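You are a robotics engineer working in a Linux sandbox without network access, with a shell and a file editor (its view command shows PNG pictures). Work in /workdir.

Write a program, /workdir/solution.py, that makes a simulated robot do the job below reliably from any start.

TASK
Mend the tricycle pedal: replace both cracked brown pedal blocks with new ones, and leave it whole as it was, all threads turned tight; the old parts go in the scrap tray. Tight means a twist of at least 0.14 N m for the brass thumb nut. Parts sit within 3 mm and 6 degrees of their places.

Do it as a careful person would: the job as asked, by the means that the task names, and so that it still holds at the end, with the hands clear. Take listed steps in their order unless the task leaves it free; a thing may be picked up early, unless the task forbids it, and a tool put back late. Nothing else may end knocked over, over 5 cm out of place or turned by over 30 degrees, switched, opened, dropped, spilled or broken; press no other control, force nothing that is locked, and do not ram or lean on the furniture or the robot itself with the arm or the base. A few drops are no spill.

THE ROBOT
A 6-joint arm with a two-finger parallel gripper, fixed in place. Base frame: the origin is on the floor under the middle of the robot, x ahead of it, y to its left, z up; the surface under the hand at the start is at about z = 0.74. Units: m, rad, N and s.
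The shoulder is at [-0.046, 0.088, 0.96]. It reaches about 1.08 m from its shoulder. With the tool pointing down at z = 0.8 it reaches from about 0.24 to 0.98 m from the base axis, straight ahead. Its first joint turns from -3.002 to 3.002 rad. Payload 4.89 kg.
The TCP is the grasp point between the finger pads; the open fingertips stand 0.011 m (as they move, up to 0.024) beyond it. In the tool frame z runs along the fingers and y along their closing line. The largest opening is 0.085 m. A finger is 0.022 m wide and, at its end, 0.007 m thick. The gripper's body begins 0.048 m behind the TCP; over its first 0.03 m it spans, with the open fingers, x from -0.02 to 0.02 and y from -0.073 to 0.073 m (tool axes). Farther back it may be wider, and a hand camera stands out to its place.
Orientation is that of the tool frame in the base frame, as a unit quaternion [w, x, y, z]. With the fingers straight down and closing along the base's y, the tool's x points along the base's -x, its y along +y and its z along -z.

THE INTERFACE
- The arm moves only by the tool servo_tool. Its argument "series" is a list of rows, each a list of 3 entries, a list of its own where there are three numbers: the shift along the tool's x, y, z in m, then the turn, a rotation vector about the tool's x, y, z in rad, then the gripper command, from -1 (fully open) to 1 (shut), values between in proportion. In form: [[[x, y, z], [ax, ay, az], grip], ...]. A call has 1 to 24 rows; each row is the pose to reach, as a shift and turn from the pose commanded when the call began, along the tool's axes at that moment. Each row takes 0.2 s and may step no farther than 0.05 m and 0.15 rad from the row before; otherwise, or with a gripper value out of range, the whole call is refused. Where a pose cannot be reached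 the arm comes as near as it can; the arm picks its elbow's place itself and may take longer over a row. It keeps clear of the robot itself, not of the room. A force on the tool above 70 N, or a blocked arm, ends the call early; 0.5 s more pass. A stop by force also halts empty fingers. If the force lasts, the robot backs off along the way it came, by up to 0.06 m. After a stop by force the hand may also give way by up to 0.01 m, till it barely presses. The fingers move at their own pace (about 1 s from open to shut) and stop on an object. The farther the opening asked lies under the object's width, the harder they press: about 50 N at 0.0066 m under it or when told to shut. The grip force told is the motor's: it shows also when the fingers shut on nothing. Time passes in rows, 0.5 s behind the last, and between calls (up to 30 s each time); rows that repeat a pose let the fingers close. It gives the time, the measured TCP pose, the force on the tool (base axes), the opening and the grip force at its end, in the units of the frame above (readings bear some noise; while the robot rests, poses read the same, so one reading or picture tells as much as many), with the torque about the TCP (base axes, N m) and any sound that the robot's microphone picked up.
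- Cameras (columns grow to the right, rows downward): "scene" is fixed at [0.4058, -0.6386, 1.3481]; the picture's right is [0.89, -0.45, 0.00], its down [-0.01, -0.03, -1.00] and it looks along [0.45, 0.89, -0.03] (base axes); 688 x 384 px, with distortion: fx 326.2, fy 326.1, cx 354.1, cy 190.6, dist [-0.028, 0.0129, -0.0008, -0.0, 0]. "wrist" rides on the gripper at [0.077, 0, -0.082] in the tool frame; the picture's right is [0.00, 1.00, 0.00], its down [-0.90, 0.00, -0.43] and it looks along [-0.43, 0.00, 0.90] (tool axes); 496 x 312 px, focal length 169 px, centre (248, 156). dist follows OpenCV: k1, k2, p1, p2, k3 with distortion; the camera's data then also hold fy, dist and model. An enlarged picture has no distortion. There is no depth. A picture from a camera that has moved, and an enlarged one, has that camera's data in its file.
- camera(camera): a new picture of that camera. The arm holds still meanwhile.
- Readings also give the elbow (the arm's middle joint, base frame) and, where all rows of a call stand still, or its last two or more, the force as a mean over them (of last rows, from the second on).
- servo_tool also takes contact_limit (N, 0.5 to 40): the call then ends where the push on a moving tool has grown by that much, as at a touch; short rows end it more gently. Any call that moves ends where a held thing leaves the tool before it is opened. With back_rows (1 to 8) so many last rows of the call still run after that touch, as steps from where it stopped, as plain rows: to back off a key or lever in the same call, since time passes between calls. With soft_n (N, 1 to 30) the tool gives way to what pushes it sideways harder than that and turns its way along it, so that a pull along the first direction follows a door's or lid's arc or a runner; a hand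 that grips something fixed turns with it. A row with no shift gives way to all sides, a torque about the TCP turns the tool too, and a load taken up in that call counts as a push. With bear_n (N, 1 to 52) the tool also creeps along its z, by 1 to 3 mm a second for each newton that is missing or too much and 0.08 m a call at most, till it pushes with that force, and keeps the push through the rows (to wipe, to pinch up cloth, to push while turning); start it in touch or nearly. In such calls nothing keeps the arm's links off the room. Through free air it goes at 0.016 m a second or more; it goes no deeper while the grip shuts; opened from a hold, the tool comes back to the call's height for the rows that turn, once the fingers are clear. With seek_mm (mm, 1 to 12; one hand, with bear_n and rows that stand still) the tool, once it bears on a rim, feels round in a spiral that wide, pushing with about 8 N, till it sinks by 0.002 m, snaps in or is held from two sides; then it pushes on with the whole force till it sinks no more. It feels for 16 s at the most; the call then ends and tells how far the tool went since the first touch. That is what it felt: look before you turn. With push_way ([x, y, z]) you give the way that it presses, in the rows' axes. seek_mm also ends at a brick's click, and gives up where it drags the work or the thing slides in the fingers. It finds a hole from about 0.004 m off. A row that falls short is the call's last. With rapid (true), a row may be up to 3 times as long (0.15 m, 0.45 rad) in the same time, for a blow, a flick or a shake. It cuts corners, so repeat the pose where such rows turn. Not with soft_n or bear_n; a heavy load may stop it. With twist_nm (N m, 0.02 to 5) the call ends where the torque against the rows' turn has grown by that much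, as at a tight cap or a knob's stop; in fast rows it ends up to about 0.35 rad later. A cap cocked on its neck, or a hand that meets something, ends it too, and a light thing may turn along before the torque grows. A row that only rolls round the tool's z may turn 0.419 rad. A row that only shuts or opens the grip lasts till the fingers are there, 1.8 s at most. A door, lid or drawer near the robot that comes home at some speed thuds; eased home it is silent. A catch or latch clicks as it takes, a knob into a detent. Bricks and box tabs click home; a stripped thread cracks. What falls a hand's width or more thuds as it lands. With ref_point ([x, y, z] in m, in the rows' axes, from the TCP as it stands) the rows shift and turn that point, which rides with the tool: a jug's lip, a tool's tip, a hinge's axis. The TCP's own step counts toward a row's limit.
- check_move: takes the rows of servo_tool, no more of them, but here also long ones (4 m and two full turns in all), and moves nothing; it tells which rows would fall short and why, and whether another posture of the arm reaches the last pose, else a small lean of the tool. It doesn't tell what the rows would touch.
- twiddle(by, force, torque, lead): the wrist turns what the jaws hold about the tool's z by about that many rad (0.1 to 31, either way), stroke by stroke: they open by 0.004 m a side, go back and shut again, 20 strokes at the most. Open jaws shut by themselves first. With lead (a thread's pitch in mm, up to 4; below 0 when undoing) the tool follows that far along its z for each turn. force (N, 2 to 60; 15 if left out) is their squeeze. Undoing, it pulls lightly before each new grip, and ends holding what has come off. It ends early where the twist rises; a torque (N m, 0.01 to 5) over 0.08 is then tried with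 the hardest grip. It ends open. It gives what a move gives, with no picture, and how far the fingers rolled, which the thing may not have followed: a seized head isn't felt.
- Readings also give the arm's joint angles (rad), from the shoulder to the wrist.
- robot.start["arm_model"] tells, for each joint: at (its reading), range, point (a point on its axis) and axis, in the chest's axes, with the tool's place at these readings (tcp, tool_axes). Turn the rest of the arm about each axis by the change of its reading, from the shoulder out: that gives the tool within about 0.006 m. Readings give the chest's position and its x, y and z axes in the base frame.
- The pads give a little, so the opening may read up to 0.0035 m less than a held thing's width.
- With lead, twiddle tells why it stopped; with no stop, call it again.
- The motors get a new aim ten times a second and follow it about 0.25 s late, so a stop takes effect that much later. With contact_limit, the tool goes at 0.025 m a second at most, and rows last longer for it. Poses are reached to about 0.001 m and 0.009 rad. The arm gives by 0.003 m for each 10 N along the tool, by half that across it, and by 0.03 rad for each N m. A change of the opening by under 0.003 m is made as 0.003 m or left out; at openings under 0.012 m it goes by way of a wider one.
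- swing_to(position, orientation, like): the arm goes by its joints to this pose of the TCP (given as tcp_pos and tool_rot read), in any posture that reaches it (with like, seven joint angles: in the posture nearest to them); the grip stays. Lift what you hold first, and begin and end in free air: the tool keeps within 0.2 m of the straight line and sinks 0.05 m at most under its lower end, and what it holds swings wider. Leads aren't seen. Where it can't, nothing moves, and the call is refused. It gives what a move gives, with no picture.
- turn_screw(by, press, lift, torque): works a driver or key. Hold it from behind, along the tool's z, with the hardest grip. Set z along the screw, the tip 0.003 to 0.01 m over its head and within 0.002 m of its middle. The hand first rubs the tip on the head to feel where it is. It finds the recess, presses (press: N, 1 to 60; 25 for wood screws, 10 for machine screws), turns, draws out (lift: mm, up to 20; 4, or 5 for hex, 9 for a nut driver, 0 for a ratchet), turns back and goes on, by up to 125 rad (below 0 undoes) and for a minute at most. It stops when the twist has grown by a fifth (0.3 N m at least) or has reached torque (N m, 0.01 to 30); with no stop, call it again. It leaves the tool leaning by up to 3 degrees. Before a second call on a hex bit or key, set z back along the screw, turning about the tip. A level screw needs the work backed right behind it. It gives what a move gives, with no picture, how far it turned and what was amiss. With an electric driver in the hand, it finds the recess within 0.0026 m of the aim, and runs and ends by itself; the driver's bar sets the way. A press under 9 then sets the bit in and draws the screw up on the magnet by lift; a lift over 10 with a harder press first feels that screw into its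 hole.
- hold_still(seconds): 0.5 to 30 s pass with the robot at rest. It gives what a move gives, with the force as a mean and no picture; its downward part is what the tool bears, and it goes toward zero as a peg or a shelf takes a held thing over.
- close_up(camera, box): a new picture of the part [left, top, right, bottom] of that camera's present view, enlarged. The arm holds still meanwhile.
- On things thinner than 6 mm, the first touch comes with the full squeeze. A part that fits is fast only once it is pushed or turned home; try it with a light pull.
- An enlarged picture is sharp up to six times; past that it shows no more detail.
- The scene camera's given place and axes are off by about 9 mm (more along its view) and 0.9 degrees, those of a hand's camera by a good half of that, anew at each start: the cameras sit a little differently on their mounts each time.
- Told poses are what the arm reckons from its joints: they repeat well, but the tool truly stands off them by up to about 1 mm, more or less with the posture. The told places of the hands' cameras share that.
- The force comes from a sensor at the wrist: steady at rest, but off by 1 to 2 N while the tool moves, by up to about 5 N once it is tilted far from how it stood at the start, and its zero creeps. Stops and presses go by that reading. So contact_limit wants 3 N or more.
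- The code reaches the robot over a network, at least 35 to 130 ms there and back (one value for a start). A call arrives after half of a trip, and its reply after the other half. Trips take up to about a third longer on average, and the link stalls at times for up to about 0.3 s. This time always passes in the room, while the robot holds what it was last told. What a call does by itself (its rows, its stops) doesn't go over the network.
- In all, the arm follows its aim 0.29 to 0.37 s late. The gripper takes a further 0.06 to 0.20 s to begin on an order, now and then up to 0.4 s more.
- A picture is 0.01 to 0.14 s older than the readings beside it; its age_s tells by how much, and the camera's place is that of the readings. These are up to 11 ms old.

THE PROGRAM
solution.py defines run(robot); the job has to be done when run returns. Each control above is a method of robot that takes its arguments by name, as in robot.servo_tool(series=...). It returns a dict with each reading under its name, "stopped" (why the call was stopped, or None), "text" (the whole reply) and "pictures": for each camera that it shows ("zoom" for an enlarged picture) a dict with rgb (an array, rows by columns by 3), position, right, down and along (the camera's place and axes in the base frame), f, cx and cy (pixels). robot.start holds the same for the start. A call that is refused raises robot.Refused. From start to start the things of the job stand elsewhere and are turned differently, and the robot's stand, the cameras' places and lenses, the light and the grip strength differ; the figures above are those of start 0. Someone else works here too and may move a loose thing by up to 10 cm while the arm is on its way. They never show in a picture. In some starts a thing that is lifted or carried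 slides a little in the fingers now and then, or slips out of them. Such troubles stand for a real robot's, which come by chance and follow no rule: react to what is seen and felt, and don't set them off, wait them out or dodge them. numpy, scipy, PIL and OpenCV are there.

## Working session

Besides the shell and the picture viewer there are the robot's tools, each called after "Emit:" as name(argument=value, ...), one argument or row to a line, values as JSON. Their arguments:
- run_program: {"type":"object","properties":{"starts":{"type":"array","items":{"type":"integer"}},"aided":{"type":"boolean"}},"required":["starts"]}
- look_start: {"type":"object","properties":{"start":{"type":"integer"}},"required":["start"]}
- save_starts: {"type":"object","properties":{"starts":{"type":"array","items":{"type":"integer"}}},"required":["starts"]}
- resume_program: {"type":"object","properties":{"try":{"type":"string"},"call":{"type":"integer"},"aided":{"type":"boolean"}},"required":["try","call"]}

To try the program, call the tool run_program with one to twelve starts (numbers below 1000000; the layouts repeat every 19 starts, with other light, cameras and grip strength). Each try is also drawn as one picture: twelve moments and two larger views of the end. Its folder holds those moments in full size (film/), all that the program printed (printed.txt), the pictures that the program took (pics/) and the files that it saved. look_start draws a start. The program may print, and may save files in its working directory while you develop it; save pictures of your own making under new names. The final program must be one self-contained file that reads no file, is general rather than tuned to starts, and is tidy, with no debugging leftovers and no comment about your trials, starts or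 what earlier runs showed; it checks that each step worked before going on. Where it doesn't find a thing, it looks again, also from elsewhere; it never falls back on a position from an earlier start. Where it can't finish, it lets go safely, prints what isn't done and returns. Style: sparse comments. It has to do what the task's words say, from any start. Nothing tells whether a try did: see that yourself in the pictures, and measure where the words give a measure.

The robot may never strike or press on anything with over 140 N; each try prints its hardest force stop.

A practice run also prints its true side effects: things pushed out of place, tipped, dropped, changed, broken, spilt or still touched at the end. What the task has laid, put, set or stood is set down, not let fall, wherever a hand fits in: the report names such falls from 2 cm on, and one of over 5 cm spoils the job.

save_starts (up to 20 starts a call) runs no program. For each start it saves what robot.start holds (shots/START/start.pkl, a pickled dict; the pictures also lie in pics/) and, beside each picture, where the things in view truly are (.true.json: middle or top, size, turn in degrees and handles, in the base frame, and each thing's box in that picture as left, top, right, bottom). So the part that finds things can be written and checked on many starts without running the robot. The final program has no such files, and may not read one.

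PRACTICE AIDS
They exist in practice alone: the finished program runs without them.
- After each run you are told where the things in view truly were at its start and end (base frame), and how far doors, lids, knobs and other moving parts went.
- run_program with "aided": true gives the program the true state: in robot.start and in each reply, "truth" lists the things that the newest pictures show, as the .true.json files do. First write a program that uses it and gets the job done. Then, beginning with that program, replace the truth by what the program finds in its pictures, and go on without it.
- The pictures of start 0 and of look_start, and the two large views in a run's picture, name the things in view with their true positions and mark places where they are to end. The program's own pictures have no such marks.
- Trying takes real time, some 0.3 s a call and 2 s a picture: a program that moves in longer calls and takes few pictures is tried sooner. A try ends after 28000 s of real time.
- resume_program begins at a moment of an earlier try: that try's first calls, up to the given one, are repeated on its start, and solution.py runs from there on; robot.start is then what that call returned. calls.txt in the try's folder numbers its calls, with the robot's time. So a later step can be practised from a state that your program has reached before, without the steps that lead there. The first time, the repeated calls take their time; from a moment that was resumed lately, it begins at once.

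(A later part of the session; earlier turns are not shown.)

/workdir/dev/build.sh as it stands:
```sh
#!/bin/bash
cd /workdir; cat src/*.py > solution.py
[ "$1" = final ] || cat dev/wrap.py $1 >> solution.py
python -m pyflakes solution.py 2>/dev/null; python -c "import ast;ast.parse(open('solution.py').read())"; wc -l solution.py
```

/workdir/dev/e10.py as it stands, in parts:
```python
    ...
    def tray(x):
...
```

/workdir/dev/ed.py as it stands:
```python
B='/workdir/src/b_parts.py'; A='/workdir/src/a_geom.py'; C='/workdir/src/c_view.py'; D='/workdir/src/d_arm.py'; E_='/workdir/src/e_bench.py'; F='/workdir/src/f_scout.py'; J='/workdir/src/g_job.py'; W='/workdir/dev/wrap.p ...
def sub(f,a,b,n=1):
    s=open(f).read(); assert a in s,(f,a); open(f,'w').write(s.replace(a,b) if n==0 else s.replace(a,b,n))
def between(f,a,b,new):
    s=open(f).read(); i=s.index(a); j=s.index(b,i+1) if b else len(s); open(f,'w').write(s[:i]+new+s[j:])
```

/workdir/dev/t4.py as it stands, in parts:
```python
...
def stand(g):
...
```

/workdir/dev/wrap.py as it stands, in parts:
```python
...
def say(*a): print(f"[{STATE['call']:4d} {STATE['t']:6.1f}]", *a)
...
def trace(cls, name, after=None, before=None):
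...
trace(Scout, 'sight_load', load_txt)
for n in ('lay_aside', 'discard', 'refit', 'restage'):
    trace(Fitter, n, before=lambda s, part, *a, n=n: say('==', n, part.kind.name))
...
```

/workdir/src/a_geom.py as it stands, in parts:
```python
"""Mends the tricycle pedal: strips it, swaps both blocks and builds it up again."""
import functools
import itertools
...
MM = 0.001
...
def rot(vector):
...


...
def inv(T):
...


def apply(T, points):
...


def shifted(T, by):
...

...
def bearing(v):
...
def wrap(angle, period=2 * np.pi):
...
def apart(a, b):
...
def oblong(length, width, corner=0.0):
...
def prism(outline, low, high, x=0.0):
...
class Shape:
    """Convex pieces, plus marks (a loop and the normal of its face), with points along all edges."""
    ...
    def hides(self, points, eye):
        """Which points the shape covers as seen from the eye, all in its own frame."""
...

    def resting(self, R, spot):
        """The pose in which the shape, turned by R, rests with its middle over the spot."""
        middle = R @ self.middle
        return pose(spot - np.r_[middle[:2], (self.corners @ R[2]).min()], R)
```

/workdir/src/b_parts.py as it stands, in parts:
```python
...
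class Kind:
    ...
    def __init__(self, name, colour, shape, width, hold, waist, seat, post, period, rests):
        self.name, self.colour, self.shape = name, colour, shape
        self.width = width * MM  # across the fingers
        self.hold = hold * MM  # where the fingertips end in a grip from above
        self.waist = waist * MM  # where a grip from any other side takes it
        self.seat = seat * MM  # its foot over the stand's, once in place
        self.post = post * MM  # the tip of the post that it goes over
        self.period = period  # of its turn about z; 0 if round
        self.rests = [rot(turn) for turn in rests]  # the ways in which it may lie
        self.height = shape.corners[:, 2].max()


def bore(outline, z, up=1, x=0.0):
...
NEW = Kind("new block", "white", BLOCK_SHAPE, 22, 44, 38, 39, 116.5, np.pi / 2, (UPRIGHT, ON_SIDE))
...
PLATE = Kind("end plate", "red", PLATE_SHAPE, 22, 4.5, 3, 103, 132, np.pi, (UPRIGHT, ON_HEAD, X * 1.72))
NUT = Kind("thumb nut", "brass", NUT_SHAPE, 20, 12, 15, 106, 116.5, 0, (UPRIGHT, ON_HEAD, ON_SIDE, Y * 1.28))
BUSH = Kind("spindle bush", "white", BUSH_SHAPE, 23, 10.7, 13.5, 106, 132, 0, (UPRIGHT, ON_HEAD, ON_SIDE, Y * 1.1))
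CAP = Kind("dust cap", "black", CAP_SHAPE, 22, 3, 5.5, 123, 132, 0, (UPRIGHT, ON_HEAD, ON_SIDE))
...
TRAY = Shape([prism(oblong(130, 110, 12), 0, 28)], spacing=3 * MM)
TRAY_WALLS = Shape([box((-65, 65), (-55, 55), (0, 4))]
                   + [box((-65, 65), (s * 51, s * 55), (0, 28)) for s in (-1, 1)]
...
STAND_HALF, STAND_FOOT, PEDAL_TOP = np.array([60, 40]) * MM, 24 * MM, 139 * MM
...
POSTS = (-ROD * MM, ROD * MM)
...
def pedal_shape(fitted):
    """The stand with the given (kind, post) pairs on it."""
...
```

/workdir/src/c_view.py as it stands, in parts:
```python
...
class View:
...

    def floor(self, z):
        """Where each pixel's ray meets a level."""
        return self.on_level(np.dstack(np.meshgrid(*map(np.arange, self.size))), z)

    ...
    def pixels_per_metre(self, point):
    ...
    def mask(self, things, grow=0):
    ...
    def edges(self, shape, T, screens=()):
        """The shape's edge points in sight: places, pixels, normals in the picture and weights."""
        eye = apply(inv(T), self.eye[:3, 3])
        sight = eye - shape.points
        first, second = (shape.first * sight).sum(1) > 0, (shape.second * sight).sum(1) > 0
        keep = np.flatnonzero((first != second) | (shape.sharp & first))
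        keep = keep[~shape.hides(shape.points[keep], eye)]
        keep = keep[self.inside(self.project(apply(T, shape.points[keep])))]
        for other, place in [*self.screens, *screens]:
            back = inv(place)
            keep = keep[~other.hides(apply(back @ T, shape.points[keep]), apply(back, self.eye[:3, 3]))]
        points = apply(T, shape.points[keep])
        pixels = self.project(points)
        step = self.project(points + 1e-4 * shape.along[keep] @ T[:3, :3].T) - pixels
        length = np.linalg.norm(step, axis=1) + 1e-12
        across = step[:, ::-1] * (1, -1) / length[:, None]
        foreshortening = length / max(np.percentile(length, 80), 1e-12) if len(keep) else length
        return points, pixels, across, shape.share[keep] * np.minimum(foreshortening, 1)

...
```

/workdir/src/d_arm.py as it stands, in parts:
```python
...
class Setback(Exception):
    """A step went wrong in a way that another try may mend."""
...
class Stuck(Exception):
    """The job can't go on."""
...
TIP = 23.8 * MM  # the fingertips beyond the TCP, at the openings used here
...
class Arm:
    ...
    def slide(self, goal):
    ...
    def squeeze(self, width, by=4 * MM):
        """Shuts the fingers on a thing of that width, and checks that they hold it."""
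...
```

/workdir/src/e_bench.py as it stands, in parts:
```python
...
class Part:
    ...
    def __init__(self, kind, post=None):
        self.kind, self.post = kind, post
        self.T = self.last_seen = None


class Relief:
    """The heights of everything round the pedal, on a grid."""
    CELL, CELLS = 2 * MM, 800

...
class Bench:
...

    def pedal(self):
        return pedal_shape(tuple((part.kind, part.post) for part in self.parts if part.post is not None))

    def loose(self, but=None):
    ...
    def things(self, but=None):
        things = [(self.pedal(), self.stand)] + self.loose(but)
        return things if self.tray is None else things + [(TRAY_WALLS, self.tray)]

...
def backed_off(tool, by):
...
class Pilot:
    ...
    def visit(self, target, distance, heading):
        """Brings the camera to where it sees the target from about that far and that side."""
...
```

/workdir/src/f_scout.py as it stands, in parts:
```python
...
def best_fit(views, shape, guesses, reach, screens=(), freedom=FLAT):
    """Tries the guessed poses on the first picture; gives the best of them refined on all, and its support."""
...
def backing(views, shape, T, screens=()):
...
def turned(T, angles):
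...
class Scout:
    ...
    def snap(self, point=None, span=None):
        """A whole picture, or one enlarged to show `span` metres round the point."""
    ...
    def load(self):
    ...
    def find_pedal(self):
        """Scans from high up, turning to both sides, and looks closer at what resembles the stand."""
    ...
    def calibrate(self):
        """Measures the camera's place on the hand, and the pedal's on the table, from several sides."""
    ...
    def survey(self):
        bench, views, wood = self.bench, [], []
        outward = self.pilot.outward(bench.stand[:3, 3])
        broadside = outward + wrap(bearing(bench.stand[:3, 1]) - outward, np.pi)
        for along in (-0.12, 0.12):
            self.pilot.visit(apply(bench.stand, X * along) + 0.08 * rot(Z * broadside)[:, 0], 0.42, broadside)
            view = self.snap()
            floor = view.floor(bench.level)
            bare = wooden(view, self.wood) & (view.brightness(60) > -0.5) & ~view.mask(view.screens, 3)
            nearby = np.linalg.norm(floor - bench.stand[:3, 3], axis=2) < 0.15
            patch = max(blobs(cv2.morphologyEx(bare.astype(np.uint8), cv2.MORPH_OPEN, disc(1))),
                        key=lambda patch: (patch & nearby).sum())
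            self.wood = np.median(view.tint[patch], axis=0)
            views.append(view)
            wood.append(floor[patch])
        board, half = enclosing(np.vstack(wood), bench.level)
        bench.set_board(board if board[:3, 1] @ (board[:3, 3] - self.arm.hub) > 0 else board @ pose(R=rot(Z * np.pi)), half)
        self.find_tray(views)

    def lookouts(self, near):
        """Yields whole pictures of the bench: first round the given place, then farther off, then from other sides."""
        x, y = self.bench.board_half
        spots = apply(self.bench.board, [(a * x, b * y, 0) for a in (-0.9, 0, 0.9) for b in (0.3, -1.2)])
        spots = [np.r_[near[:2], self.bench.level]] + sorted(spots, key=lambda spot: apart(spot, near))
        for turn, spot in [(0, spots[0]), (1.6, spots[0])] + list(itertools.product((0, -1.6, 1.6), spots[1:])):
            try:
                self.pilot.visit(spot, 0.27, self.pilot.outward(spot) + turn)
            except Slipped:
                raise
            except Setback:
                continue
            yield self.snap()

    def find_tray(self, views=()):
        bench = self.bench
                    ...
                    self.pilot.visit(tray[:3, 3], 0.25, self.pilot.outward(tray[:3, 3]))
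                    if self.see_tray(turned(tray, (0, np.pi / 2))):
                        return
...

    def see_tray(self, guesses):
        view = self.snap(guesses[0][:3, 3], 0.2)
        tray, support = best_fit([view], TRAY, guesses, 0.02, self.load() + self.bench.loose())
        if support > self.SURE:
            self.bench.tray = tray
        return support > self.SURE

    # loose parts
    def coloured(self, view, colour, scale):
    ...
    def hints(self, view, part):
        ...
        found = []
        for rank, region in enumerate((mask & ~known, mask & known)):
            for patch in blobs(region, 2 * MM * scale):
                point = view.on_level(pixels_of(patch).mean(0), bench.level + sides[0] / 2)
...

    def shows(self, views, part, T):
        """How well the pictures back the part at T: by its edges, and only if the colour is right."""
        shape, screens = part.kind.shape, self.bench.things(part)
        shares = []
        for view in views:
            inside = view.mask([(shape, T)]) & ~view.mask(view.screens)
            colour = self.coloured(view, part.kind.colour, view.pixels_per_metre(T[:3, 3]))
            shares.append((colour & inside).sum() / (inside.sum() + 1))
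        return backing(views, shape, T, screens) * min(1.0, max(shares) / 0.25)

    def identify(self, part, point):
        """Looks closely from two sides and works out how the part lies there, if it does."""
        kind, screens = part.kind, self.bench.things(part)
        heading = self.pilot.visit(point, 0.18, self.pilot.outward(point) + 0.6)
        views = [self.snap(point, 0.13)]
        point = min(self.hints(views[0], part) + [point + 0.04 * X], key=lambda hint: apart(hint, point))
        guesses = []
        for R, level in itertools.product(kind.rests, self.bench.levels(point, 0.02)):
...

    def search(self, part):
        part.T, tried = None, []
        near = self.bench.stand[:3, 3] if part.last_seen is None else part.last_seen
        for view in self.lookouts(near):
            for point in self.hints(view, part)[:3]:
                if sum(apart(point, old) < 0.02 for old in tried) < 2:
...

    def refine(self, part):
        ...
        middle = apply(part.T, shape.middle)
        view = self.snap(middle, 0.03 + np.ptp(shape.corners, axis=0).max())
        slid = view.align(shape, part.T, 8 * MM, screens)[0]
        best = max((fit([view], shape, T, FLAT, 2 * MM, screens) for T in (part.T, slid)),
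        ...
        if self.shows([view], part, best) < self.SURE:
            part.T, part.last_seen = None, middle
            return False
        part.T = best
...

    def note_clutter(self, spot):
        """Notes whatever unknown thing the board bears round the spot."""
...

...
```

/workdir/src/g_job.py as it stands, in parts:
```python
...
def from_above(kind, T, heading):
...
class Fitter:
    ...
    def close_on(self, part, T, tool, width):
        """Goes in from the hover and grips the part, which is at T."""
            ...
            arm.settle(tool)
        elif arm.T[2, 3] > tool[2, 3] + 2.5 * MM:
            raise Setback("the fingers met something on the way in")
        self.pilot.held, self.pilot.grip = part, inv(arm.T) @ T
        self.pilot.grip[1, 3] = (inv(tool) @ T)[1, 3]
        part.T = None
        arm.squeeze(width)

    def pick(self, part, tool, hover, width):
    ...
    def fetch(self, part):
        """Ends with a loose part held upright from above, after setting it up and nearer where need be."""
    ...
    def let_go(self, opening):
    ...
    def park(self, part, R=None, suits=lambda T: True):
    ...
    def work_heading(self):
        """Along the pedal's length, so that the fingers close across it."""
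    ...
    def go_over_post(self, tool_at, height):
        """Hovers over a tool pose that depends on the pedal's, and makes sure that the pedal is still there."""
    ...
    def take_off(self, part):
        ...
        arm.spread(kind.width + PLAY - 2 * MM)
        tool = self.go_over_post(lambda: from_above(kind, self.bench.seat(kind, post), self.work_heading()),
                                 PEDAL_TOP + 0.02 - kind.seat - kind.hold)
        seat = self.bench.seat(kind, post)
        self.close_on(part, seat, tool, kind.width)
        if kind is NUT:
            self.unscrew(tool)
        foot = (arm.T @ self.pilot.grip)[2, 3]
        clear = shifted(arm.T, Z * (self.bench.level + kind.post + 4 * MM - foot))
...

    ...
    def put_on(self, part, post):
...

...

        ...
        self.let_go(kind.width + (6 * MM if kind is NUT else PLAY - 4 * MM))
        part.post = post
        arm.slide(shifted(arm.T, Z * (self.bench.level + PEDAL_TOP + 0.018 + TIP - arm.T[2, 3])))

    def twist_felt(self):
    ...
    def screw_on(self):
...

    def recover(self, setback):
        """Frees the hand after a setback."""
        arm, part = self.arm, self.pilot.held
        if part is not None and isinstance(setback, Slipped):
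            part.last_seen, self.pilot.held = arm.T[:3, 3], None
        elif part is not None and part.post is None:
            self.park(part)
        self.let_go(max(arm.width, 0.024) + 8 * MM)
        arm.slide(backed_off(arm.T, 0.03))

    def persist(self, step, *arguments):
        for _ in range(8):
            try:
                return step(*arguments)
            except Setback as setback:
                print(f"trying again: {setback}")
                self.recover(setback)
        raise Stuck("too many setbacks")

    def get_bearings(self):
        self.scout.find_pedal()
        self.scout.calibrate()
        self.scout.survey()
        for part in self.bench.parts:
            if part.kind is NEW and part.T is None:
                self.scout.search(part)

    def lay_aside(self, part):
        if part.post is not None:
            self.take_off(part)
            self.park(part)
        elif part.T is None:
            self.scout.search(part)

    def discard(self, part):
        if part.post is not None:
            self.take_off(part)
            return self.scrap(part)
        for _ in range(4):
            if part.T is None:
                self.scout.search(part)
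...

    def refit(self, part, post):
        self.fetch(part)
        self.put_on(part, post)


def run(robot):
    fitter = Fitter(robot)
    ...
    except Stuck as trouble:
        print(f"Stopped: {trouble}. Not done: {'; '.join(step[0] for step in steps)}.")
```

```bash
cd /workdir; cat > dev/p1.py <<'EOF'
from ed import *
# shapes
sub(A,'''    def resting(self, R, spot):''','''    def contains(self, points):
        return np.any([(points @ planes[:, :3].T + planes[:, 3]).max(axis=1) < 0 for planes in self.planes], axis=0)

    def resting(self, R, spot):''')
sub(B,'''TRAY_WALLS = Shape(''','''TRAY_RIM = Shape([prism(oblong(125.5, 105.5, 12), 27.8, 28)], spacing=3 * MM)
TRAY_WALLS = Shape(''')
sub(B,'''        self.height = shape.corners[:, 2].max()
''','''        self.height = shape.corners[:, 2].max()
        self.size = np.ptp(shape.corners, axis=0).max()
''')
sub(F,'np.ptp(shape.corners, axis=0).max())\n        slid','part.kind.size)\n        slid')
sub(F,'0.03 + np.ptp(shape.corners, axis=0).max())','0.03 + self.pilot.held.kind.size)')
sub(E_,'''        self.T = self.last_seen = None
''','''        self.T = self.last_seen = None
        self.proud = 0.0  # how far it stands over its seat

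    def lose(self, near):
        self.post, self.T, self.last_seen = None, None, near
''')
sub(E_,'''    def pedal(self):
        return pedal_shape(tuple((part.kind, part.post) for part in self.parts if part.post is not None))
''','''    def pedal(self, but=None):
        return pedal_shape(tuple((p.kind, p.post) for p in self.parts if p.post is not None and p is not but))
''')
sub(E_,"things = [(self.pedal(), self.stand)] + self.loose(but)","things = [(self.pedal(but), self.stand)] + self.loose(but)")
# scout
sub(F,'''        self.find_tray(views)

''','''        self.find_tray(views)
        return views

''')
sub(F,'''                self.pilot.visit(spot, 0.27, self.pilot.outward(spot) + turn)
''','''                heading = self.pilot.outward(spot) + turn
                self.pilot.visit(spot + 0.05 * rot(Z * heading)[:, 0], 0.3, heading)
''')
sub(F,"if self.see_tray(turned(tray, (0, np.pi / 2))):","if self.see_tray(turned(tray, np.arange(20) * np.pi / 20)):")
sub(F,'''        tray, support = best_fit([view], TRAY, guesses, 0.02, self.load() + self.bench.loose())
        if support > self.SURE:
            self.bench.tray = tray
        return support > self.SURE
''','''        tray, support = best_fit([view], TRAY_RIM, guesses, 0.02, self.load() + self.bench.loose())
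        if support > self.SURE + 0.15:
            self.bench.tray = tray
        return support > self.SURE + 0.15
''')
sub(F,'''        for rank, region in enumerate((mask & ~known, mask & known)):
''','''        for rank, region in enumerate((mask & ~known, mask & known)[:1 if part.last_seen is None else 2]):
''')
between(F,'    def shows(self','    def identify','''    def shows(self, views, part, T):
        """How well the pictures back the part at T: by its edges, if it is in sight and of the right colour."""
        shape, screens = part.kind.shape, self.bench.things(part)
        core = apply(T, shape.middle + 0.7 * (shape.points[::3] - shape.middle))
        if part.post is None and any(other.contains(apply(inv(place), core)).any() for other, place in screens):
            return 0.0
        shares = []
        for view in views:
            rows, columns = np.nonzero(view.mask([(shape, T)]))
            spots = np.c_[columns, rows][::max(1, len(rows) // 400)]
            front = view.at_depth(spots, apply(T, shape.middle))
            seen = ~view.hidden(front, screens)
            colour = self.coloured(view, part.kind.colour, view.pixels_per_metre(T[:3, 3]))[spots[:, 1], spots[:, 0]]
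            shares.append(min(colour[seen].sum() / (seen.sum() + 1) / 0.25, 1) * min(seen.sum() / (len(seen) + 1) / 0.4, 1))
        return backing(views, shape, T, screens) * max(shares)

''')
sub(C,'''    def floor(self, z):''','''    def at_depth(self, pixels, point):
        """The places that the pixels show, were they as far off as the point."""
        flat = (pixels - self.middle) / self.f
        return apply(self.eye, np.c_[flat, np.ones(len(flat))] * apply(inv(self.eye), point)[2])

    def hidden(self, points, screens=()):
        covered = np.zeros(len(points), bool)
        for shape, place in [*self.screens, *screens]:
            covered |= shape.hides(apply(inv(place), points), apply(inv(place), self.eye[:3, 3]))
        return covered

    def floor(self, z):''')
sub(C,'''        for other, place in [*self.screens, *screens]:
            back = inv(place)
            keep = keep[~other.hides(apply(back @ T, shape.points[keep]), apply(back, self.eye[:3, 3]))]
''','''        keep = keep[~self.hidden(apply(T, shape.points[keep]), screens)]
''')
sub(F,'''    def search(self, part):
        part.T, tried = None, []
        near = self.bench.stand[:3, 3] if part.last_seen is None else part.last_seen
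        for view in self.lookouts(near):
''','''    def search(self, part, views=()):
        part.T, tried = None, []
        near = self.bench.stand[:3, 3] if part.last_seen is None else part.last_seen
        for view in itertools.chain(views, self.lookouts(near)):
''')
sub(F,'''            part.T, part.last_seen = None, middle
''','''            part.lose(middle)
''')
sub(F,'''    def note_clutter(self''','''    def sits_on(self, part, post):
        """Looks from two sides whether the part is on that post, and how high."""
        kind, seat = part.kind, self.bench.seat(part.kind, post)
        middle = apply(seat, kind.shape.middle)
        outward = self.pilot.outward(middle)
        broadside, views = outward + wrap(bearing(seat[:3, 1]) - outward, np.pi), []
        part.post = post
        for turn in (0.5, -0.5):
            self.pilot.visit(middle, 0.18, broadside + turn)
            views.append(self.snap(middle, 0.04 + kind.size))
        heights = np.arange(0, min(kind.post - kind.seat, 12 * MM), 0.75 * MM)
        merits = [self.shows(views, part, shifted(seat, Z * height)) for height in heights]
        part.proud = heights[np.argmax(merits)]
        if max(merits) < self.SURE:
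            part.lose(middle)
        return part.post is not None

    def note_clutter(self''')
# job
sub(J,'''        elif arm.T[2, 3] > tool[2, 3] + 2.5 * MM:
            raise Setback("the fingers met something on the way in")
        self.pilot.held, self.pilot.grip = part, inv(arm.T) @ T
        self.pilot.grip[1, 3] = (inv(tool) @ T)[1, 3]
        part.T = None
        arm.squeeze(width)
''','''        part.T, part.last_seen = None, apply(T, part.kind.shape.middle)
        if arm.T[2, 3] > tool[2, 3] + 2.5 * MM:
            raise Setback("the fingers met something on the way in")
        grip = inv(arm.T) @ T
        grip[1, 3] = (inv(tool) @ T)[1, 3]
        arm.squeeze(width)
        self.pilot.held, self.pilot.grip = part, grip
''')
sub(J,'''        tool = self.go_over_post(lambda: from_above(kind, self.bench.seat(kind, post), self.work_heading()),
                                 PEDAL_TOP + 0.02 - kind.seat - kind.hold)
        seat = self.bench.seat(kind, post)
        self.close_on(part, seat, tool, kind.width)
''','''
        def place():
            return shifted(self.bench.seat(kind, post), Z * part.proud)

        tool = self.go_over_post(lambda: from_above(kind, place(), self.work_heading()),
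                                 PEDAL_TOP + 0.02 - kind.seat - kind.hold)
        self.close_on(part, place(), tool, kind.width)
''')
sub(J,'''        if kind is NUT:
            self.screw_on()
''','''        part.post, part.proud = post, 0.0
        if kind is NUT:
            self.screw_on()
''')
sub(J,'''        part.post = post
        arm.slide(shifted(arm.T, Z * (self.bench.level + PEDAL_TOP + 0.018 + TIP - arm.T[2, 3])))
''','''        self.rise()

    def rise(self):
        height = self.bench.level + PEDAL_TOP + 0.018 + TIP
        self.arm.slide(shifted(self.arm.T, Z * max(height - self.arm.T[2, 3], 0)))
''')
between(J,'    def recover(self','    def lay_aside','''    def recover(self, setback):
        """Frees the hand after a setback, and finds out whether that has left the part on a post."""
        arm, bench, part = self.arm, self.bench, self.pilot.held
        if part is not None and part.post is None and not isinstance(setback, Slipped):
            return self.park(part)
        spot = arm.T[:3, 3]
        if part is not None and part.post is None:
            part.lose(spot)
        self.let_go(max(arm.width, 0.024) + 6 * MM)
        arm.slide(backed_off(arm.T, 0.04))
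        if part is not None:
            taken = [other.post for other in bench.parts if other is not part and other.kind.shape is part.kind.shape]
            for post in (0.0,) if part.kind in (PLATE, BUSH, CAP) else POSTS:
                if post not in taken and apart(bench.seat(part.kind, post)[:3, 3], spot) < 0.02:
                    self.scout.sits_on(part, post)

    def persist(self, step, *arguments):
        setback = None
        for _ in range(10):
            try:
                if setback is not None:
                    self.recover(setback)
                return step(*arguments)
            except (Setback, self.arm.robot.Refused) as trouble:
                print(f"Trying again: {trouble}")
                setback = trouble
        raise Stuck("too many setbacks")

    def retire(self):
        """Sets down what the hand still holds and takes the hand clear."""
        part = self.pilot.held
        with contextlib.suppress(Setback, Stuck, self.arm.robot.Refused):
            if part is not None and part.post is None:
                self.park(part)
        with contextlib.suppress(Setback, self.arm.robot.Refused):
            if self.pilot.held is not None and self.pilot.held.post is not None:
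                self.let_go(self.arm.width + 6 * MM)
            self.arm.slide(backed_off(self.arm.T, 0.06))

    def get_bearings(self):
        self.scout.find_pedal()
        self.scout.calibrate()
        views = self.scout.survey()
        for part in self.bench.parts:
            if part.kind is NEW and part.T is None:
                self.scout.search(part, views)

''')
sub(J,'''    def refit(self, part, post):
        self.fetch(part)
''','''    def refit(self, part, post):
        if part.post is None:
            self.fetch(part)
        else:
            self.take_off(part)
''')
sub(J,'''        print(f"Stopped: {trouble}. Not done: {'; '.join(step[0] for step in steps)}.")
''','''        print(f"Stopped: {trouble}. Not done: {'; '.join(step[0] for step in steps)}.")
    fitter.retire()
''')
sub(A,'import functools','import contextlib\nimport functools')
sub(W,"for n in ('lay_aside'","trace(Scout, 'sits_on', lambda s, r, part, post: say('sits_on', part.kind.name, post, r, part.proud, round(STATE['shows'], 2)))\ntrace(Scout, 'see_tray', lambda s, r, g: say('see_tray', r, s.bench.tray is not None and (s.bench.tray[:3, 3], round(np.degrees(bearing(s.bench.tray[:3, 0])), 1))))\nfor n in ('lay_aside'")
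EOF
cd dev; python p1.py && ./build.sh
```

```text
1712 solution.py
```

Emit:
run_program(
  starts=[1,4,6,7],
  aided=true,
)

```text
start 1: the program ran to its end; ended at 4523 s after 3710 calls; force stops 0; side effects: none; picture: runs/019_start1/film.png
truly, at the start (base frame, m): new white pedal block middle [0.578, -0.638, 0.781], turned -136.0 degrees; new white pedal block middle [0.625, -0.531, 0.781], turned -97.0 degrees; red end plate middle [0.45, -0.615, 0.858], turned -180.0 degrees; brass thumb nut middle [0.482, -0.615, 0.865], turned -180.0 degrees; brass thumb nut middle [0.418, -0.615, 0.865], turned -180.0 degrees; black dust cap middle [0.45, -0.615, 0.88], turned 180.0 degrees; cracked brown pedal block middle [0.482, -0.615, 0.82], turned 180.0 degrees; cracked brown pedal block middle [0.418, -0.615, 0.82], turned 180.0 degrees; scrap tray top [0.245, -0.69, 0.753], turned 180.0 degrees; yellow duster middle [-0.124, -0.668, 0.76], its own corners [[-0.093, -0.725, 0.741], [-0.17, -0.764, 0.741], [-0.098, -0.672, 0.787], [-0.05, -0.61, 0.741]], 21% lying open; scrap tray middle [0.245, -0.69, 0.763], turned 180.0 degrees
truly, at the end (base frame, m): new white pedal block middle [0.428, -0.609, 0.82], turned 169.0 degrees; red end plate middle [0.459, -0.615, 0.858], turned 169.0 degrees; nylon spindle bush middle [0.459, -0.615, 0.863], turned -155.0 degrees; brass thumb nut middle [0.491, -0.621, 0.865], turned -19.0 degrees; brass thumb nut middle [0.428, -0.609, 0.865], turned 159.0 degrees; black dust cap middle [0.459, -0.615, 0.88], turned 172.0 degrees; cracked brown pedal block middle [0.279, -0.693, 0.785], turned 180.0 degrees; pedal stand middle [0.459, -0.615, 0.815], turned 169.0 degrees; pedal board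 middle [0.454, -0.685, 0.749], turned 180.0 degrees; scrap tray middle [0.249, -0.693, 0.763], turned 180.0 degrees; pedal leaflet middle [0.45, -0.94, 0.873], turned 180.0 degrees
Trying again: the thumb nut won't go tight
Trying again: no place to look from
The pedal is mended.
[3710 4523.2] cpu 31 pictures 78

start 4: the program ran to its end; ended at 2662 s after 2087 calls; force stops 0; side effects: none; picture: runs/019_start4/film.png
truly, at the start (base frame, m): new white pedal block middle [0.69, 0.582, 0.781], turned 125.0 degrees; new white pedal block middle [0.639, 0.477, 0.781], turned -11.0 degrees; red end plate middle [0.615, 0.35, 0.858], turned -90.0 degrees; nylon spindle bush middle [0.615, 0.35, 0.863], turned -90.0 degrees; brass thumb nut middle [0.615, 0.382, 0.865], turned -90.0 degrees; brass thumb nut middle [0.615, 0.318, 0.865], turned -90.0 degrees; black dust cap middle [0.615, 0.35, 0.88], turned -90.0 degrees; cracked brown pedal block middle [0.615, 0.382, 0.82], turned -90.0 degrees; cracked brown pedal block middle [0.615, 0.318, 0.82], turned -90.0 degrees; scrap tray top [0.69, 0.145, 0.753], turned -90.0 degrees; pedal stand middle [0.615, 0.35, 0.815], turned -90.0 degrees; scrap tray middle [0.69, 0.145, 0.763], turned -90.0 degrees; pedal board middle [0.68, 0.35, 0.749], turned -90.0 degrees
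truly, at the end (base frame, m): new white pedal block middle [0.621, 0.379, 0.82], turned 85.0 degrees; new white pedal block middle [0.616, 0.315, 0.82], turned -5.0 degrees; red end plate middle [0.618, 0.347, 0.858], turned -95.0 degrees; nylon spindle bush middle [0.606, 0.25, 0.757], turned -90.0 degrees; brass thumb nut middle [0.711, 0.294, 0.759], turned -26.0 degrees; brass thumb nut middle [0.844, 0.351, 0.75], turned -178.0 degrees; black dust cap middle [0.735, 0.376, 0.757], turned -10.0 degrees; cracked brown pedal block middle [0.693, 0.116, 0.785], turned -90.0 degrees; cracked brown pedal block middle [0.693, 0.177, 0.785], turned -90.0 degrees; scrap tray top [0.693, 0.148, 0.753], turned -90.0 degrees; pedal stand middle [0.618, 0.347, 0.815], turned -95.0 degrees; pedal board middle [0.684, 0.353, 0.749], turned -90.0 degrees; scrap tray middle [0.693, 0.148, 0.763], turned -90.0 degrees; pedal leaflet middle [0.948, 0.423, 0.873], turned -89.0 degrees
Trying again: the new block won't go on
Trying again: the thumb nut won't go tight
Trying again: no place to look from
Trying again: nothing between the fingers
Trying again: no place to look from
Trying again: nothing between the fingers
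Trying again: no place to look from
Trying again: nothing between the fingers
Trying again: no place to look from
Trying again: nothing between the fingers
Trying again: no place to look from
Stopped: too many setbacks. Not done: fit the thumb nut; fit the thumb nut; fit the spindle bush; fit the dust cap.
[2087 2661.9] cpu 27 pictures 69

start 6: the program ran to its end; ended at 680 s after 447 calls; force stops 0; side effects: none; picture: runs/019_start6/film.png
truly, at the start (base frame, m): new white pedal block middle [0.634, 0.525, 0.781], turned 22.0 degrees; new white pedal block middle [0.646, 0.419, 0.781], turned -44.0 degrees; red end plate middle [0.615, 0.25, 0.858], turned -90.0 degrees; brass thumb nut middle [0.615, 0.282, 0.865], turned -90.0 degrees; brass thumb nut middle [0.615, 0.218, 0.865], turned -90.0 degrees; black dust cap middle [0.615, 0.25, 0.88], turned -90.0 degrees; cracked brown pedal block middle [0.615, 0.282, 0.82], turned -90.0 degrees; cracked brown pedal block middle [0.615, 0.218, 0.82], turned -90.0 degrees; scrap tray top [0.69, 0.045, 0.753], turned -90.0 degrees
truly, at the end (base frame, m): new white pedal block middle [0.634, 0.526, 0.781], turned 22.0 degrees; new white pedal block middle [0.613, 0.219, 0.82], turned 0.0 degrees; red end plate middle [0.709, 0.177, 0.755], turned -135.0 degrees; nylon spindle bush middle [0.602, 0.148, 0.757], turned -92.0 degrees; brass thumb nut middle [0.694, 0.327, 0.759], turned -50.0 degrees; brass thumb nut middle [0.619, 0.357, 0.759], turned 41.0 degrees; black dust cap middle [0.708, 0.251, 0.757], turned -90.0 degrees; cracked brown pedal block middle [0.689, 0.018, 0.785], turned -90.0 degrees; cracked brown pedal block middle [0.689, 0.077, 0.785], turned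 -90.0 degrees; scrap tray top [0.69, 0.046, 0.753], turned -90.0 degrees; pedal stand middle [0.613, 0.252, 0.815], turned -91.0 degrees; pedal board middle [0.68, 0.251, 0.749], turned -90.0 degrees; scrap tray middle [0.69, 0.046, 0.763], turned -90.0 degrees; pedal leaflet middle [0.94, 0.25, 0.873], turned -90.0 degrees
Stopped: the new block lies where the hand can't get at it. Not done: fit the new block; fit the end plate; fit the thumb nut; fit the thumb nut; fit the spindle bush; fi
[ 447  680.0] cpu 21 pictures 47

start 7: the program ran to its end; ended at 3443 s after 2567 calls; force stops 0; side effects: none; picture: runs/019_start7/film.png
truly, at the start (base frame, m): new white pedal block middle [0.175, 0.868, 0.781], turned -179.0 degrees; new white pedal block middle [0.123, 0.727, 0.781], turned 173.0 degrees; red end plate middle [0.293, 0.647, 0.858], turned -45.0 degrees; nylon spindle bush middle [0.293, 0.647, 0.863], turned -45.0 degrees; brass thumb nut middle [0.271, 0.67, 0.865], turned -45.0 degrees; brass thumb nut middle [0.316, 0.624, 0.865], turned -45.0 degrees; black dust cap middle [0.293, 0.647, 0.88], turned -45.0 degrees; cracked brown pedal block middle [0.271, 0.67, 0.82], turned -45.0 degrees; cracked brown pedal block middle [0.316, 0.624, 0.82], turned -45.0 degrees; scrap tray top [0.491, 0.555, 0.753], turned -45.0 degrees
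truly, at the end (base frame, m): new white pedal block middle [0.282, 0.691, 0.82], turned -152.0 degrees; new white pedal block middle [0.312, 0.634, 0.82], turned 118.0 degrees; red end plate middle [0.297, 0.663, 0.858], turned -61.0 degrees; nylon spindle bush middle [0.359, 0.568, 0.757], turned -46.0 degrees; brass thumb nut middle [0.282, 0.69, 0.865], turned -33.0 degrees; brass thumb nut middle [0.312, 0.634, 0.865], turned 38.0 degrees; black dust cap middle [0.36, 0.716, 0.757], turned -44.0 degrees; cracked brown pedal block middle [0.514, 0.536, 0.785], turned -45.0 degrees; cracked brown pedal block middle [0.471, 0.578, 0.785], turned -46.0 degrees; scrap tray top [0.493, 0.557, 0.753], turned -45.0 degrees; pedal stand middle [0.297, 0.662, 0.815], turned -62.0 degrees; pedal board middle [0.341, 0.696, 0.749], turned -45.0 degrees; pedal leaflet middle [0.523, 0.877, 0.873], turned -45.0 degrees; scrap tray middle [0.493, 0.557, 0.763], turned -45.0 degrees
Trying again: the new block won't go on
Trying again: nothing between the fingers
Trying again: no place to look from
Trying again: nothing between the fingers
Trying again: no place to look from
Trying again: nothing between the fingers
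Trying again: no place to look from
Trying again: nothing between the fingers
Trying again: no place to look from
Trying again: nothing between the fingers
Trying again: no place to look from
Stopped: too many setbacks. Not done: fit the thumb nut; fit the spindle bush; fit the dust cap.
[2567 3443.2] cpu 45 pictures 128
```

```bash
cd /workdir; grep -n "== refit" runs/019_start1/trace.txt | head -3; awk '/== refit/{f=1} f' runs/019_start1/trace.txt | cut -c1-210 | head -70
```

```text
25:[ 340  539.2] == refit new block
29:[ 370  584.2] == refit new block
33:[ 395  621.8] == refit end plate
[ 340  539.2] == refit new block
[ 343  544.1] refine new block True at [ 0.5777 -0.6379  0.782 ] tilt 0.0 err [-0.3  0.1  1. ] true tilt 0 0.77
[ 355  558.5] load new block shift [-2.7  0.   2.7] turn 1.2 sup 0.83 | assumed at [ 0.4181 -0.6151  0.939 ] tilt 0.2 err [-0.9 -0.1  1. ] true tilt 1
[ 367  580.0] lowered new block [ 0.6 -0.1  0.9] [-3.1  0.  -1.2]
[ 370  584.2] == refit new block
[ 373  587.7] refine new block True at [ 0.6246 -0.5311  0.782 ] tilt 0.0 err [-0.4 -0.1  1. ] true tilt 0 0.72
[ 385  601.7] load new block shift [-2.6  0.   2.9] turn 1.3 sup 0.72 | assumed at [ 0.4813 -0.6156  0.9382] tilt 0.2 err [-0.7  0.4  1.2] true tilt 1
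[ 392  618.0] lowered new block [-0.3 -0.1  0. ] [ 1.  -0.4  1.5]
[ 395  621.8] == refit end plate
[ 398  625.8] refine end plate True at [ 0.3918 -0.7528  0.7565] tilt 0.0 err [-0.2  0.2  1.5] true tilt 0 0.8
[ 411  642.5] load end plate shift [-0.5  0.   1.5] turn -0.9 sup 0.69 | assumed at [ 0.45   -0.6148  0.9145] tilt 0.5 err [0.  0.2 1.5] true tilt 0
[ 418  656.4] lowered end plate [ 0.3  0.1 -0.1] [ 0.6 -0.3  3. ]
[ 421  660.0] == refit thumb nut
[ 424  662.7] refine thumb nut True at [ 0.3759 -0.6942  0.76  ] tilt 0.0 err [-0.1 -0.2  1. ] true tilt 0 0.65
[ 436  677.2] load thumb nut shift [-0.4  0.  -0.2] turn 0.8 sup 0.61 | assumed at [ 0.4177 -0.6139  0.9165] tilt 0.3 err [-0.3  1.1  1.5] true tilt 0
[ 441  685.9] lowered thumb nut [-0.3  0.1  5. ] [0.5 0.1 1.3]
[ 498  785.6]   . servo_tool stopped: stopped in row 4: the torque grew by the amount asked; the commanded pose is now the measured one heard: None [ 0.4178 -0.615   0.8915] [ 1.1 -0.8  0.8] 0.0192
[ 627  926.2] tighten False [-0.01, 0.03, 0.02, 0.03, 0.04, 0.05, 0.08, -0.01, -0.03, 0.11, 0.1, 0.01, -0.03, 0.09, 0.04, -0.01, 0.06, 0.11, 0.08, -0.03, -0.03] 0.8918
[ 635  937.2]   . servo_tool stopped: stopped in row 2: the torque grew by the amount asked; the commanded pose is now the measured one heard: None [ 0.4178 -0.6147  0.8913] [ 1.2 -0.2  0.5] 0.0192
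[ 767 1081.8] tighten False [-0.01, 0.06, 0.03, -0.02, 0.1, 0.13, 0.01, -0.06, 0.08, 0.07, -0.05, -0.03, 0.06, 0.02, -0.04, 0.05, 0.06, 0.03, 0.01, 0.07, 0.12] 0.8909
[ 775 1094.1]   . servo_tool stopped: stopped in row 2: the torque grew by the amount asked; the commanded pose is now the measured one heard: None [ 0.4181 -0.6141  0.8923] [ 1.8 -1.1  0.9] 0.02
[ 904 1234.7] tighten False [0.0, 0.01, 0.11, 0.01, -0.02, 0.07, 0.09, 0.0, -0.1, 0.1, 0.11, -0.01, -0.07, 0.05, 0.05, 0.0, 0.03, 0.09, 0.18, 0.15, 0.1] 0.8915
[ 912 1245.6]   . servo_tool stopped: stopped in row 2: the torque grew by the amount asked; the commanded pose is now the measured one heard: None [ 0.4184 -0.6144  0.8916] [ 1.9 -1.1  1.1] 0.0197
[1044 1387.3] tighten False [0.0, 0.04, 0.02, 0.09, 0.17, 0.14, 0.02, 0.01, 0.13, 0.04, -0.02, 0.01, 0.04, 0.08, -0.05, 0.2, 0.1, 0.11, 0.02, 0.16, 0.18] 0.8915
[1052 1398.2]   . servo_tool stopped: stopped in row 2: the torque grew by the amount asked; the commanded pose is now the measured one heard: None [ 0.4191 -0.6138  0.8923] [ 1.5 -0.9  1.2] 0.0192
[1184 1541.1] tighten False [-0.01, 0.05, -0.01, -0.04, 0.14, 0.09, -0.04, 0.06, 0.14, 0.05, -0.05, 0.07, 0.15, 0.11, 0.03, 0.1, 0.17, 0.16, 0.15, 0.03, 0.06] 0.8927
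[1192 1553.2]   . servo_tool stopped: stopped in row 2: the torque grew by the amount asked; the commanded pose is now the measured one heard: None [ 0.4203 -0.6149  0.8913] [ 2.3 -0.9  1.6] 0.0197
[1324 1696.4] tighten False [-0.02, 0.04, 0.04, 0.03, 0.03, 0.18, 0.15, 0.13, 0.04, -0.04, 0.16, 0.08, 0.0, -0.06, 0.18, 0.16, 0.06, 0.01, 0.09, 0.11, 0.16] 0.8913
[1332 1709.5]   . servo_tool stopped: stopped in row 3: the torque grew by the amount asked; the commanded pose is now the measured one heard: None [ 0.4203 -0.6146  0.8915] [ 1.2 -0.6  0.9] 0.0192
[1454 1845.3] tighten True [-0.01, 0.05, 0.08, 0.01, -0.01, 0.16, 0.15, 0.05, -0.1, 0.03, 0.03, -0.02, -0.03, 0.05, 0.08, 0.11, 0.03, 0.18, 0.21, 0.23] 0.891
[1457 1849.0] == refit thumb nut
[1460 1852.4] refine thumb nut True at [ 0.5284 -0.6962  0.76  ] tilt 0.0 err [-0.6 -0.2  1. ] true tilt 0 0.7
[1482 1893.6] REMEASURED [ 0.4546 -0.6147  0.75  ] yaw -9.13 true [0.455, -0.615, 0.815] 171.0
[1488 1907.7] load thumb nut shift [ 1.3 -0.  -0.7] turn -0.1 sup 0.69 | assumed at [ 0.4853 -0.6198  0.9165] tilt 0.2 err [0.3 0.2 1.5] true tilt 1
[1493 1916.0] lowered thumb nut [0.8 0.2 5.2] [ 1.3  0.7 -0.1]
[1550 2012.3]   . servo_tool stopped: stopped in row 5: the torque grew by the amount asked; the commanded pose is now the measured one heard: None [ 0.4873 -0.619   0.8923] [-0.5  0.7  1.1] 0.0192
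[1682 2154.6] tighten False [-0.02, 0.02, 0.06, 0.08, 0.08, 0.04, 0.05, 0.09, 0.08, -0.03, 0.02, 0.09, 0.05, -0.04, 0.06, 0.07, 0.04, 0.01, 0.04, 0.06, 0.0] 0.8923
[1690 2167.6]   . servo_tool stopped: stopped in row 2: the torque grew by the amount asked; the commanded pose is now the measured one heard: None [ 0.4872 -0.6199  0.8919] [0.1 0.3 0.9] 0.0192
[1822 2312.0] tighten False [-0.03, 0.02, -0.02, 0.01, -0.05, 0.08, 0.05, -0.02, 0.01, 0.13, 0.1, -0.03, -0.07, 0.03, 0.08, 0.0, -0.01, 0.05, 0.08, 0.02, -0.04] 0.8918
[1830 2322.3]   . servo_tool stopped: stopped in row 2: the torque grew by the amount asked; the commanded pose is now the measured one heard: None [ 0.4874 -0.619   0.8919] [1.2 0.3 1.1] 0.02
[1962 2466.3] tighten False [-0.03, 0.0, 0.01, 0.11, 0.07, -0.04, 0.06, 0.11, 0.03, -0.04, 0.04, 0.1, -0.02, -0.03, 0.13, 0.1, 0.04, -0.03, 0.12, 0.05, 0.01] 0.8924
[1970 2476.4]   . servo_tool stopped: stopped in row 2: the torque grew by the amount asked; the commanded pose is now the measured one heard: None [ 0.4876 -0.6197  0.8921] [1.1 0.1 1.2] 0.0197
[2102 2620.1] tighten False [-0.02, -0.02, -0.04, 0.11, 0.08, 0.02, 0.02, 0.15, 0.1, 0.0, -0.05, 0.12, 0.11, 0.04, -0.04, 0.08, 0.08, -0.04, 0.06, 0.13, 0.02] 0.8923
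[2110 2630.2]   . servo_tool stopped: stopped in row 2: the torque grew by the amount asked; the commanded pose is now the measured one heard: None [ 0.4878 -0.619   0.8919] [0.7 0.3 1.2] 0.0197
[2242 2774.7] tighten False [-0.02, 0.01, -0.02, 0.07, 0.09, 0.04, -0.05, 0.09, 0.07, -0.06, 0.05, 0.13, 0.07, -0.02, 0.06, 0.12, 0.03, -0.05, 0.11, 0.06, 0.0] 0.8916
[2250 2785.4]   . servo_tool stopped: stopped in row 2: the torque grew by the amount asked; the commanded pose is now the measured one heard: None [ 0.4881 -0.6198  0.8914] [1.1 0.4 0.9] 0.0197
[2382 2929.6] tighten False [-0.02, 0.01, -0.02, 0.05, 0.13, 0.09, -0.03, 0.08, 0.14, 0.04, -0.08, 0.02, 0.08, 0.03, -0.03, 0.08, 0.03, -0.04, 0.03, 0.04, 0.03] 0.8912
[2390 2940.8]   . servo_tool stopped: stopped in row 2: the torque grew by the amount asked; the commanded pose is now the measured one heard: None [ 0.4884 -0.6193  0.8924] [1.  0.2 0.4] 0.0192
[2522 3085.0] tighten False [-0.01, 0.04, 0.0, -0.06, 0.09, 0.05, 0.01, 0.05, 0.08, 0.01, -0.09, 0.17, 0.15, 0.13, -0.01, 0.0, 0.16, 0.04, 0.02, 0.01, 0.07] 0.8917
Trying again: the thumb nut won't go tight
Trying again: no place to look from
[2528 3092.3] == refit thumb nut
[2541 3120.8] REMEASURED [ 0.4572 -0.6139  0.75  ] yaw -9.75 true [0.457, -0.614, 0.815] 170.0
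[2637 3275.2] load thumb nut shift [ 0.1  0.  -0.9] turn 0.2 sup 0.7 | assumed at [ 0.4886 -0.6199  0.9167] tilt 0.1 err [-0.4  0.1  0.7] true tilt 0
[2642 3283.5] lowered thumb nut [0.2 0.1 5.6] [ 0.1 -0.2 -0.1]
[2699 3381.5]   . servo_tool stopped: stopped in row 5: the torque grew by the amount asked; the commanded pose is now the measured one heard: None [ 0.4891 -0.6192  0.892 ] [0.8 0.2 0.6] 0.0192
[2831 3524.1] tighten False [0.0, 0.01, 0.05, 0.06, 0.03, -0.02, 0.05, 0.1, 0.07, 0.01, 0.06, 0.08, 0.03, -0.01, 0.06, 0.05, 0.04, -0.03, 0.09, 0.07, 0.02] 0.892
[2839 3535.4]   . servo_tool stopped: stopped in row 2: the torque grew by the amount asked; the commanded pose is now the measured one heard: None [ 0.4888 -0.6197  0.8923] [0.  0.  0.7] 0.0192
[2971 3679.4] tighten False [-0.01, 0.04, 0.06, 0.02, 0.02, 0.1, -0.01, 0.0, 0.06, 0.05, 0.03, 0.01, 0.1, 0.05, -0.03, 0.06, 0.11, 0.06, -0.03, 0.04, 0.04] 0.8931
[2979 3690.4]   . servo_tool stopped: stopped in row 3: the torque grew by the amount asked; the commanded pose is now the measured one heard: None [ 0.4888 -0.6191  0.8923] [-0.7 -0.1 -0.6] 0.0197
[3110 3832.7] tighten False [-0.01, 0.0, 0.06, 0.08, 0.0, -0.03, 0.12, 0.08, -0.03, -0.04, 0.14, 0.1, -0.04, 0.02, 0.08, 0.02, -0.01, 0.07, 0.06, 0.03, 0.0] 0.8921
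[3116 3841.1]   . servo_tool stopped: stopped in row 2: the torque grew by the amount asked; the commanded pose is now the measured one heard: None [ 0.4895 -0.6193  0.8923] [-0.1 -0.6 -0.1] 0.02
[3245 3982.5] tighten False [0.0, -0.01, 0.01, 0.13, 0.06, -0.01, -0.01, 0.15, 0.09, -0.02, 0.0, 0.11, 0.01, -0.05, 0.11, 0.07, 0.03, 0.03, 0.1, 0.05, -0.02] 0.8923
[3253 3993.5]   . servo_tool stopped: stopped in row 2: the torque grew by the amount asked; the commanded pose is now the measured one heard: None [ 0.4897 -0.619   0.8923] [-0.6 -0.2  0.1] 0.0197
[3385 4137.7] tighten False [-0.01, 0.01, -0.02, 0.04, 0.14, 0.03, -0.02, 0.05, 0.1, 0.0, -0.08, 0.08, 0.09, 0.0, 0.04, 0.09, 0.02, -0.03, 0.07, 0.08, -0.01] 0.892
[3393 4148.1]   . servo_tool stopped: stopped in row 2: the torque grew by the amount asked; the commanded pose is now the measured one heard: None [ 0.49   -0.6189  0.8921] [ 1.  -0.6 -0.2] 0.0197
[3525 4290.0] tighten False [0.0, 0.08, 0.05, -0.05, 0.13, 0.11, 0.01, 0.02, 0.17, 0.06, 0.01, -0.05, 0.13, 0.08, 0.02, 0.04, 0.14, 0.15, 0.03, 0.04, 0.17] 0.8918
[3533 4300.9]   . servo_tool stopped: stopped in row 3: the torque grew by the amount asked; the commanded pose is now the measured one heard: None [ 0.4907 -0.6193  0.8924] [ 0.1 -1.3 -0.2] 0.0197
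[3622 4397.5] tighten True [-0.01, 0.08, 0.15, 0.03, 0.04, 0.13, 0.09, 0.01, 0.08, 0.16, 0.12, 0.01, -0.01, 0.23] 0.8935
[3625 4401.7] == refit spindle bush
```

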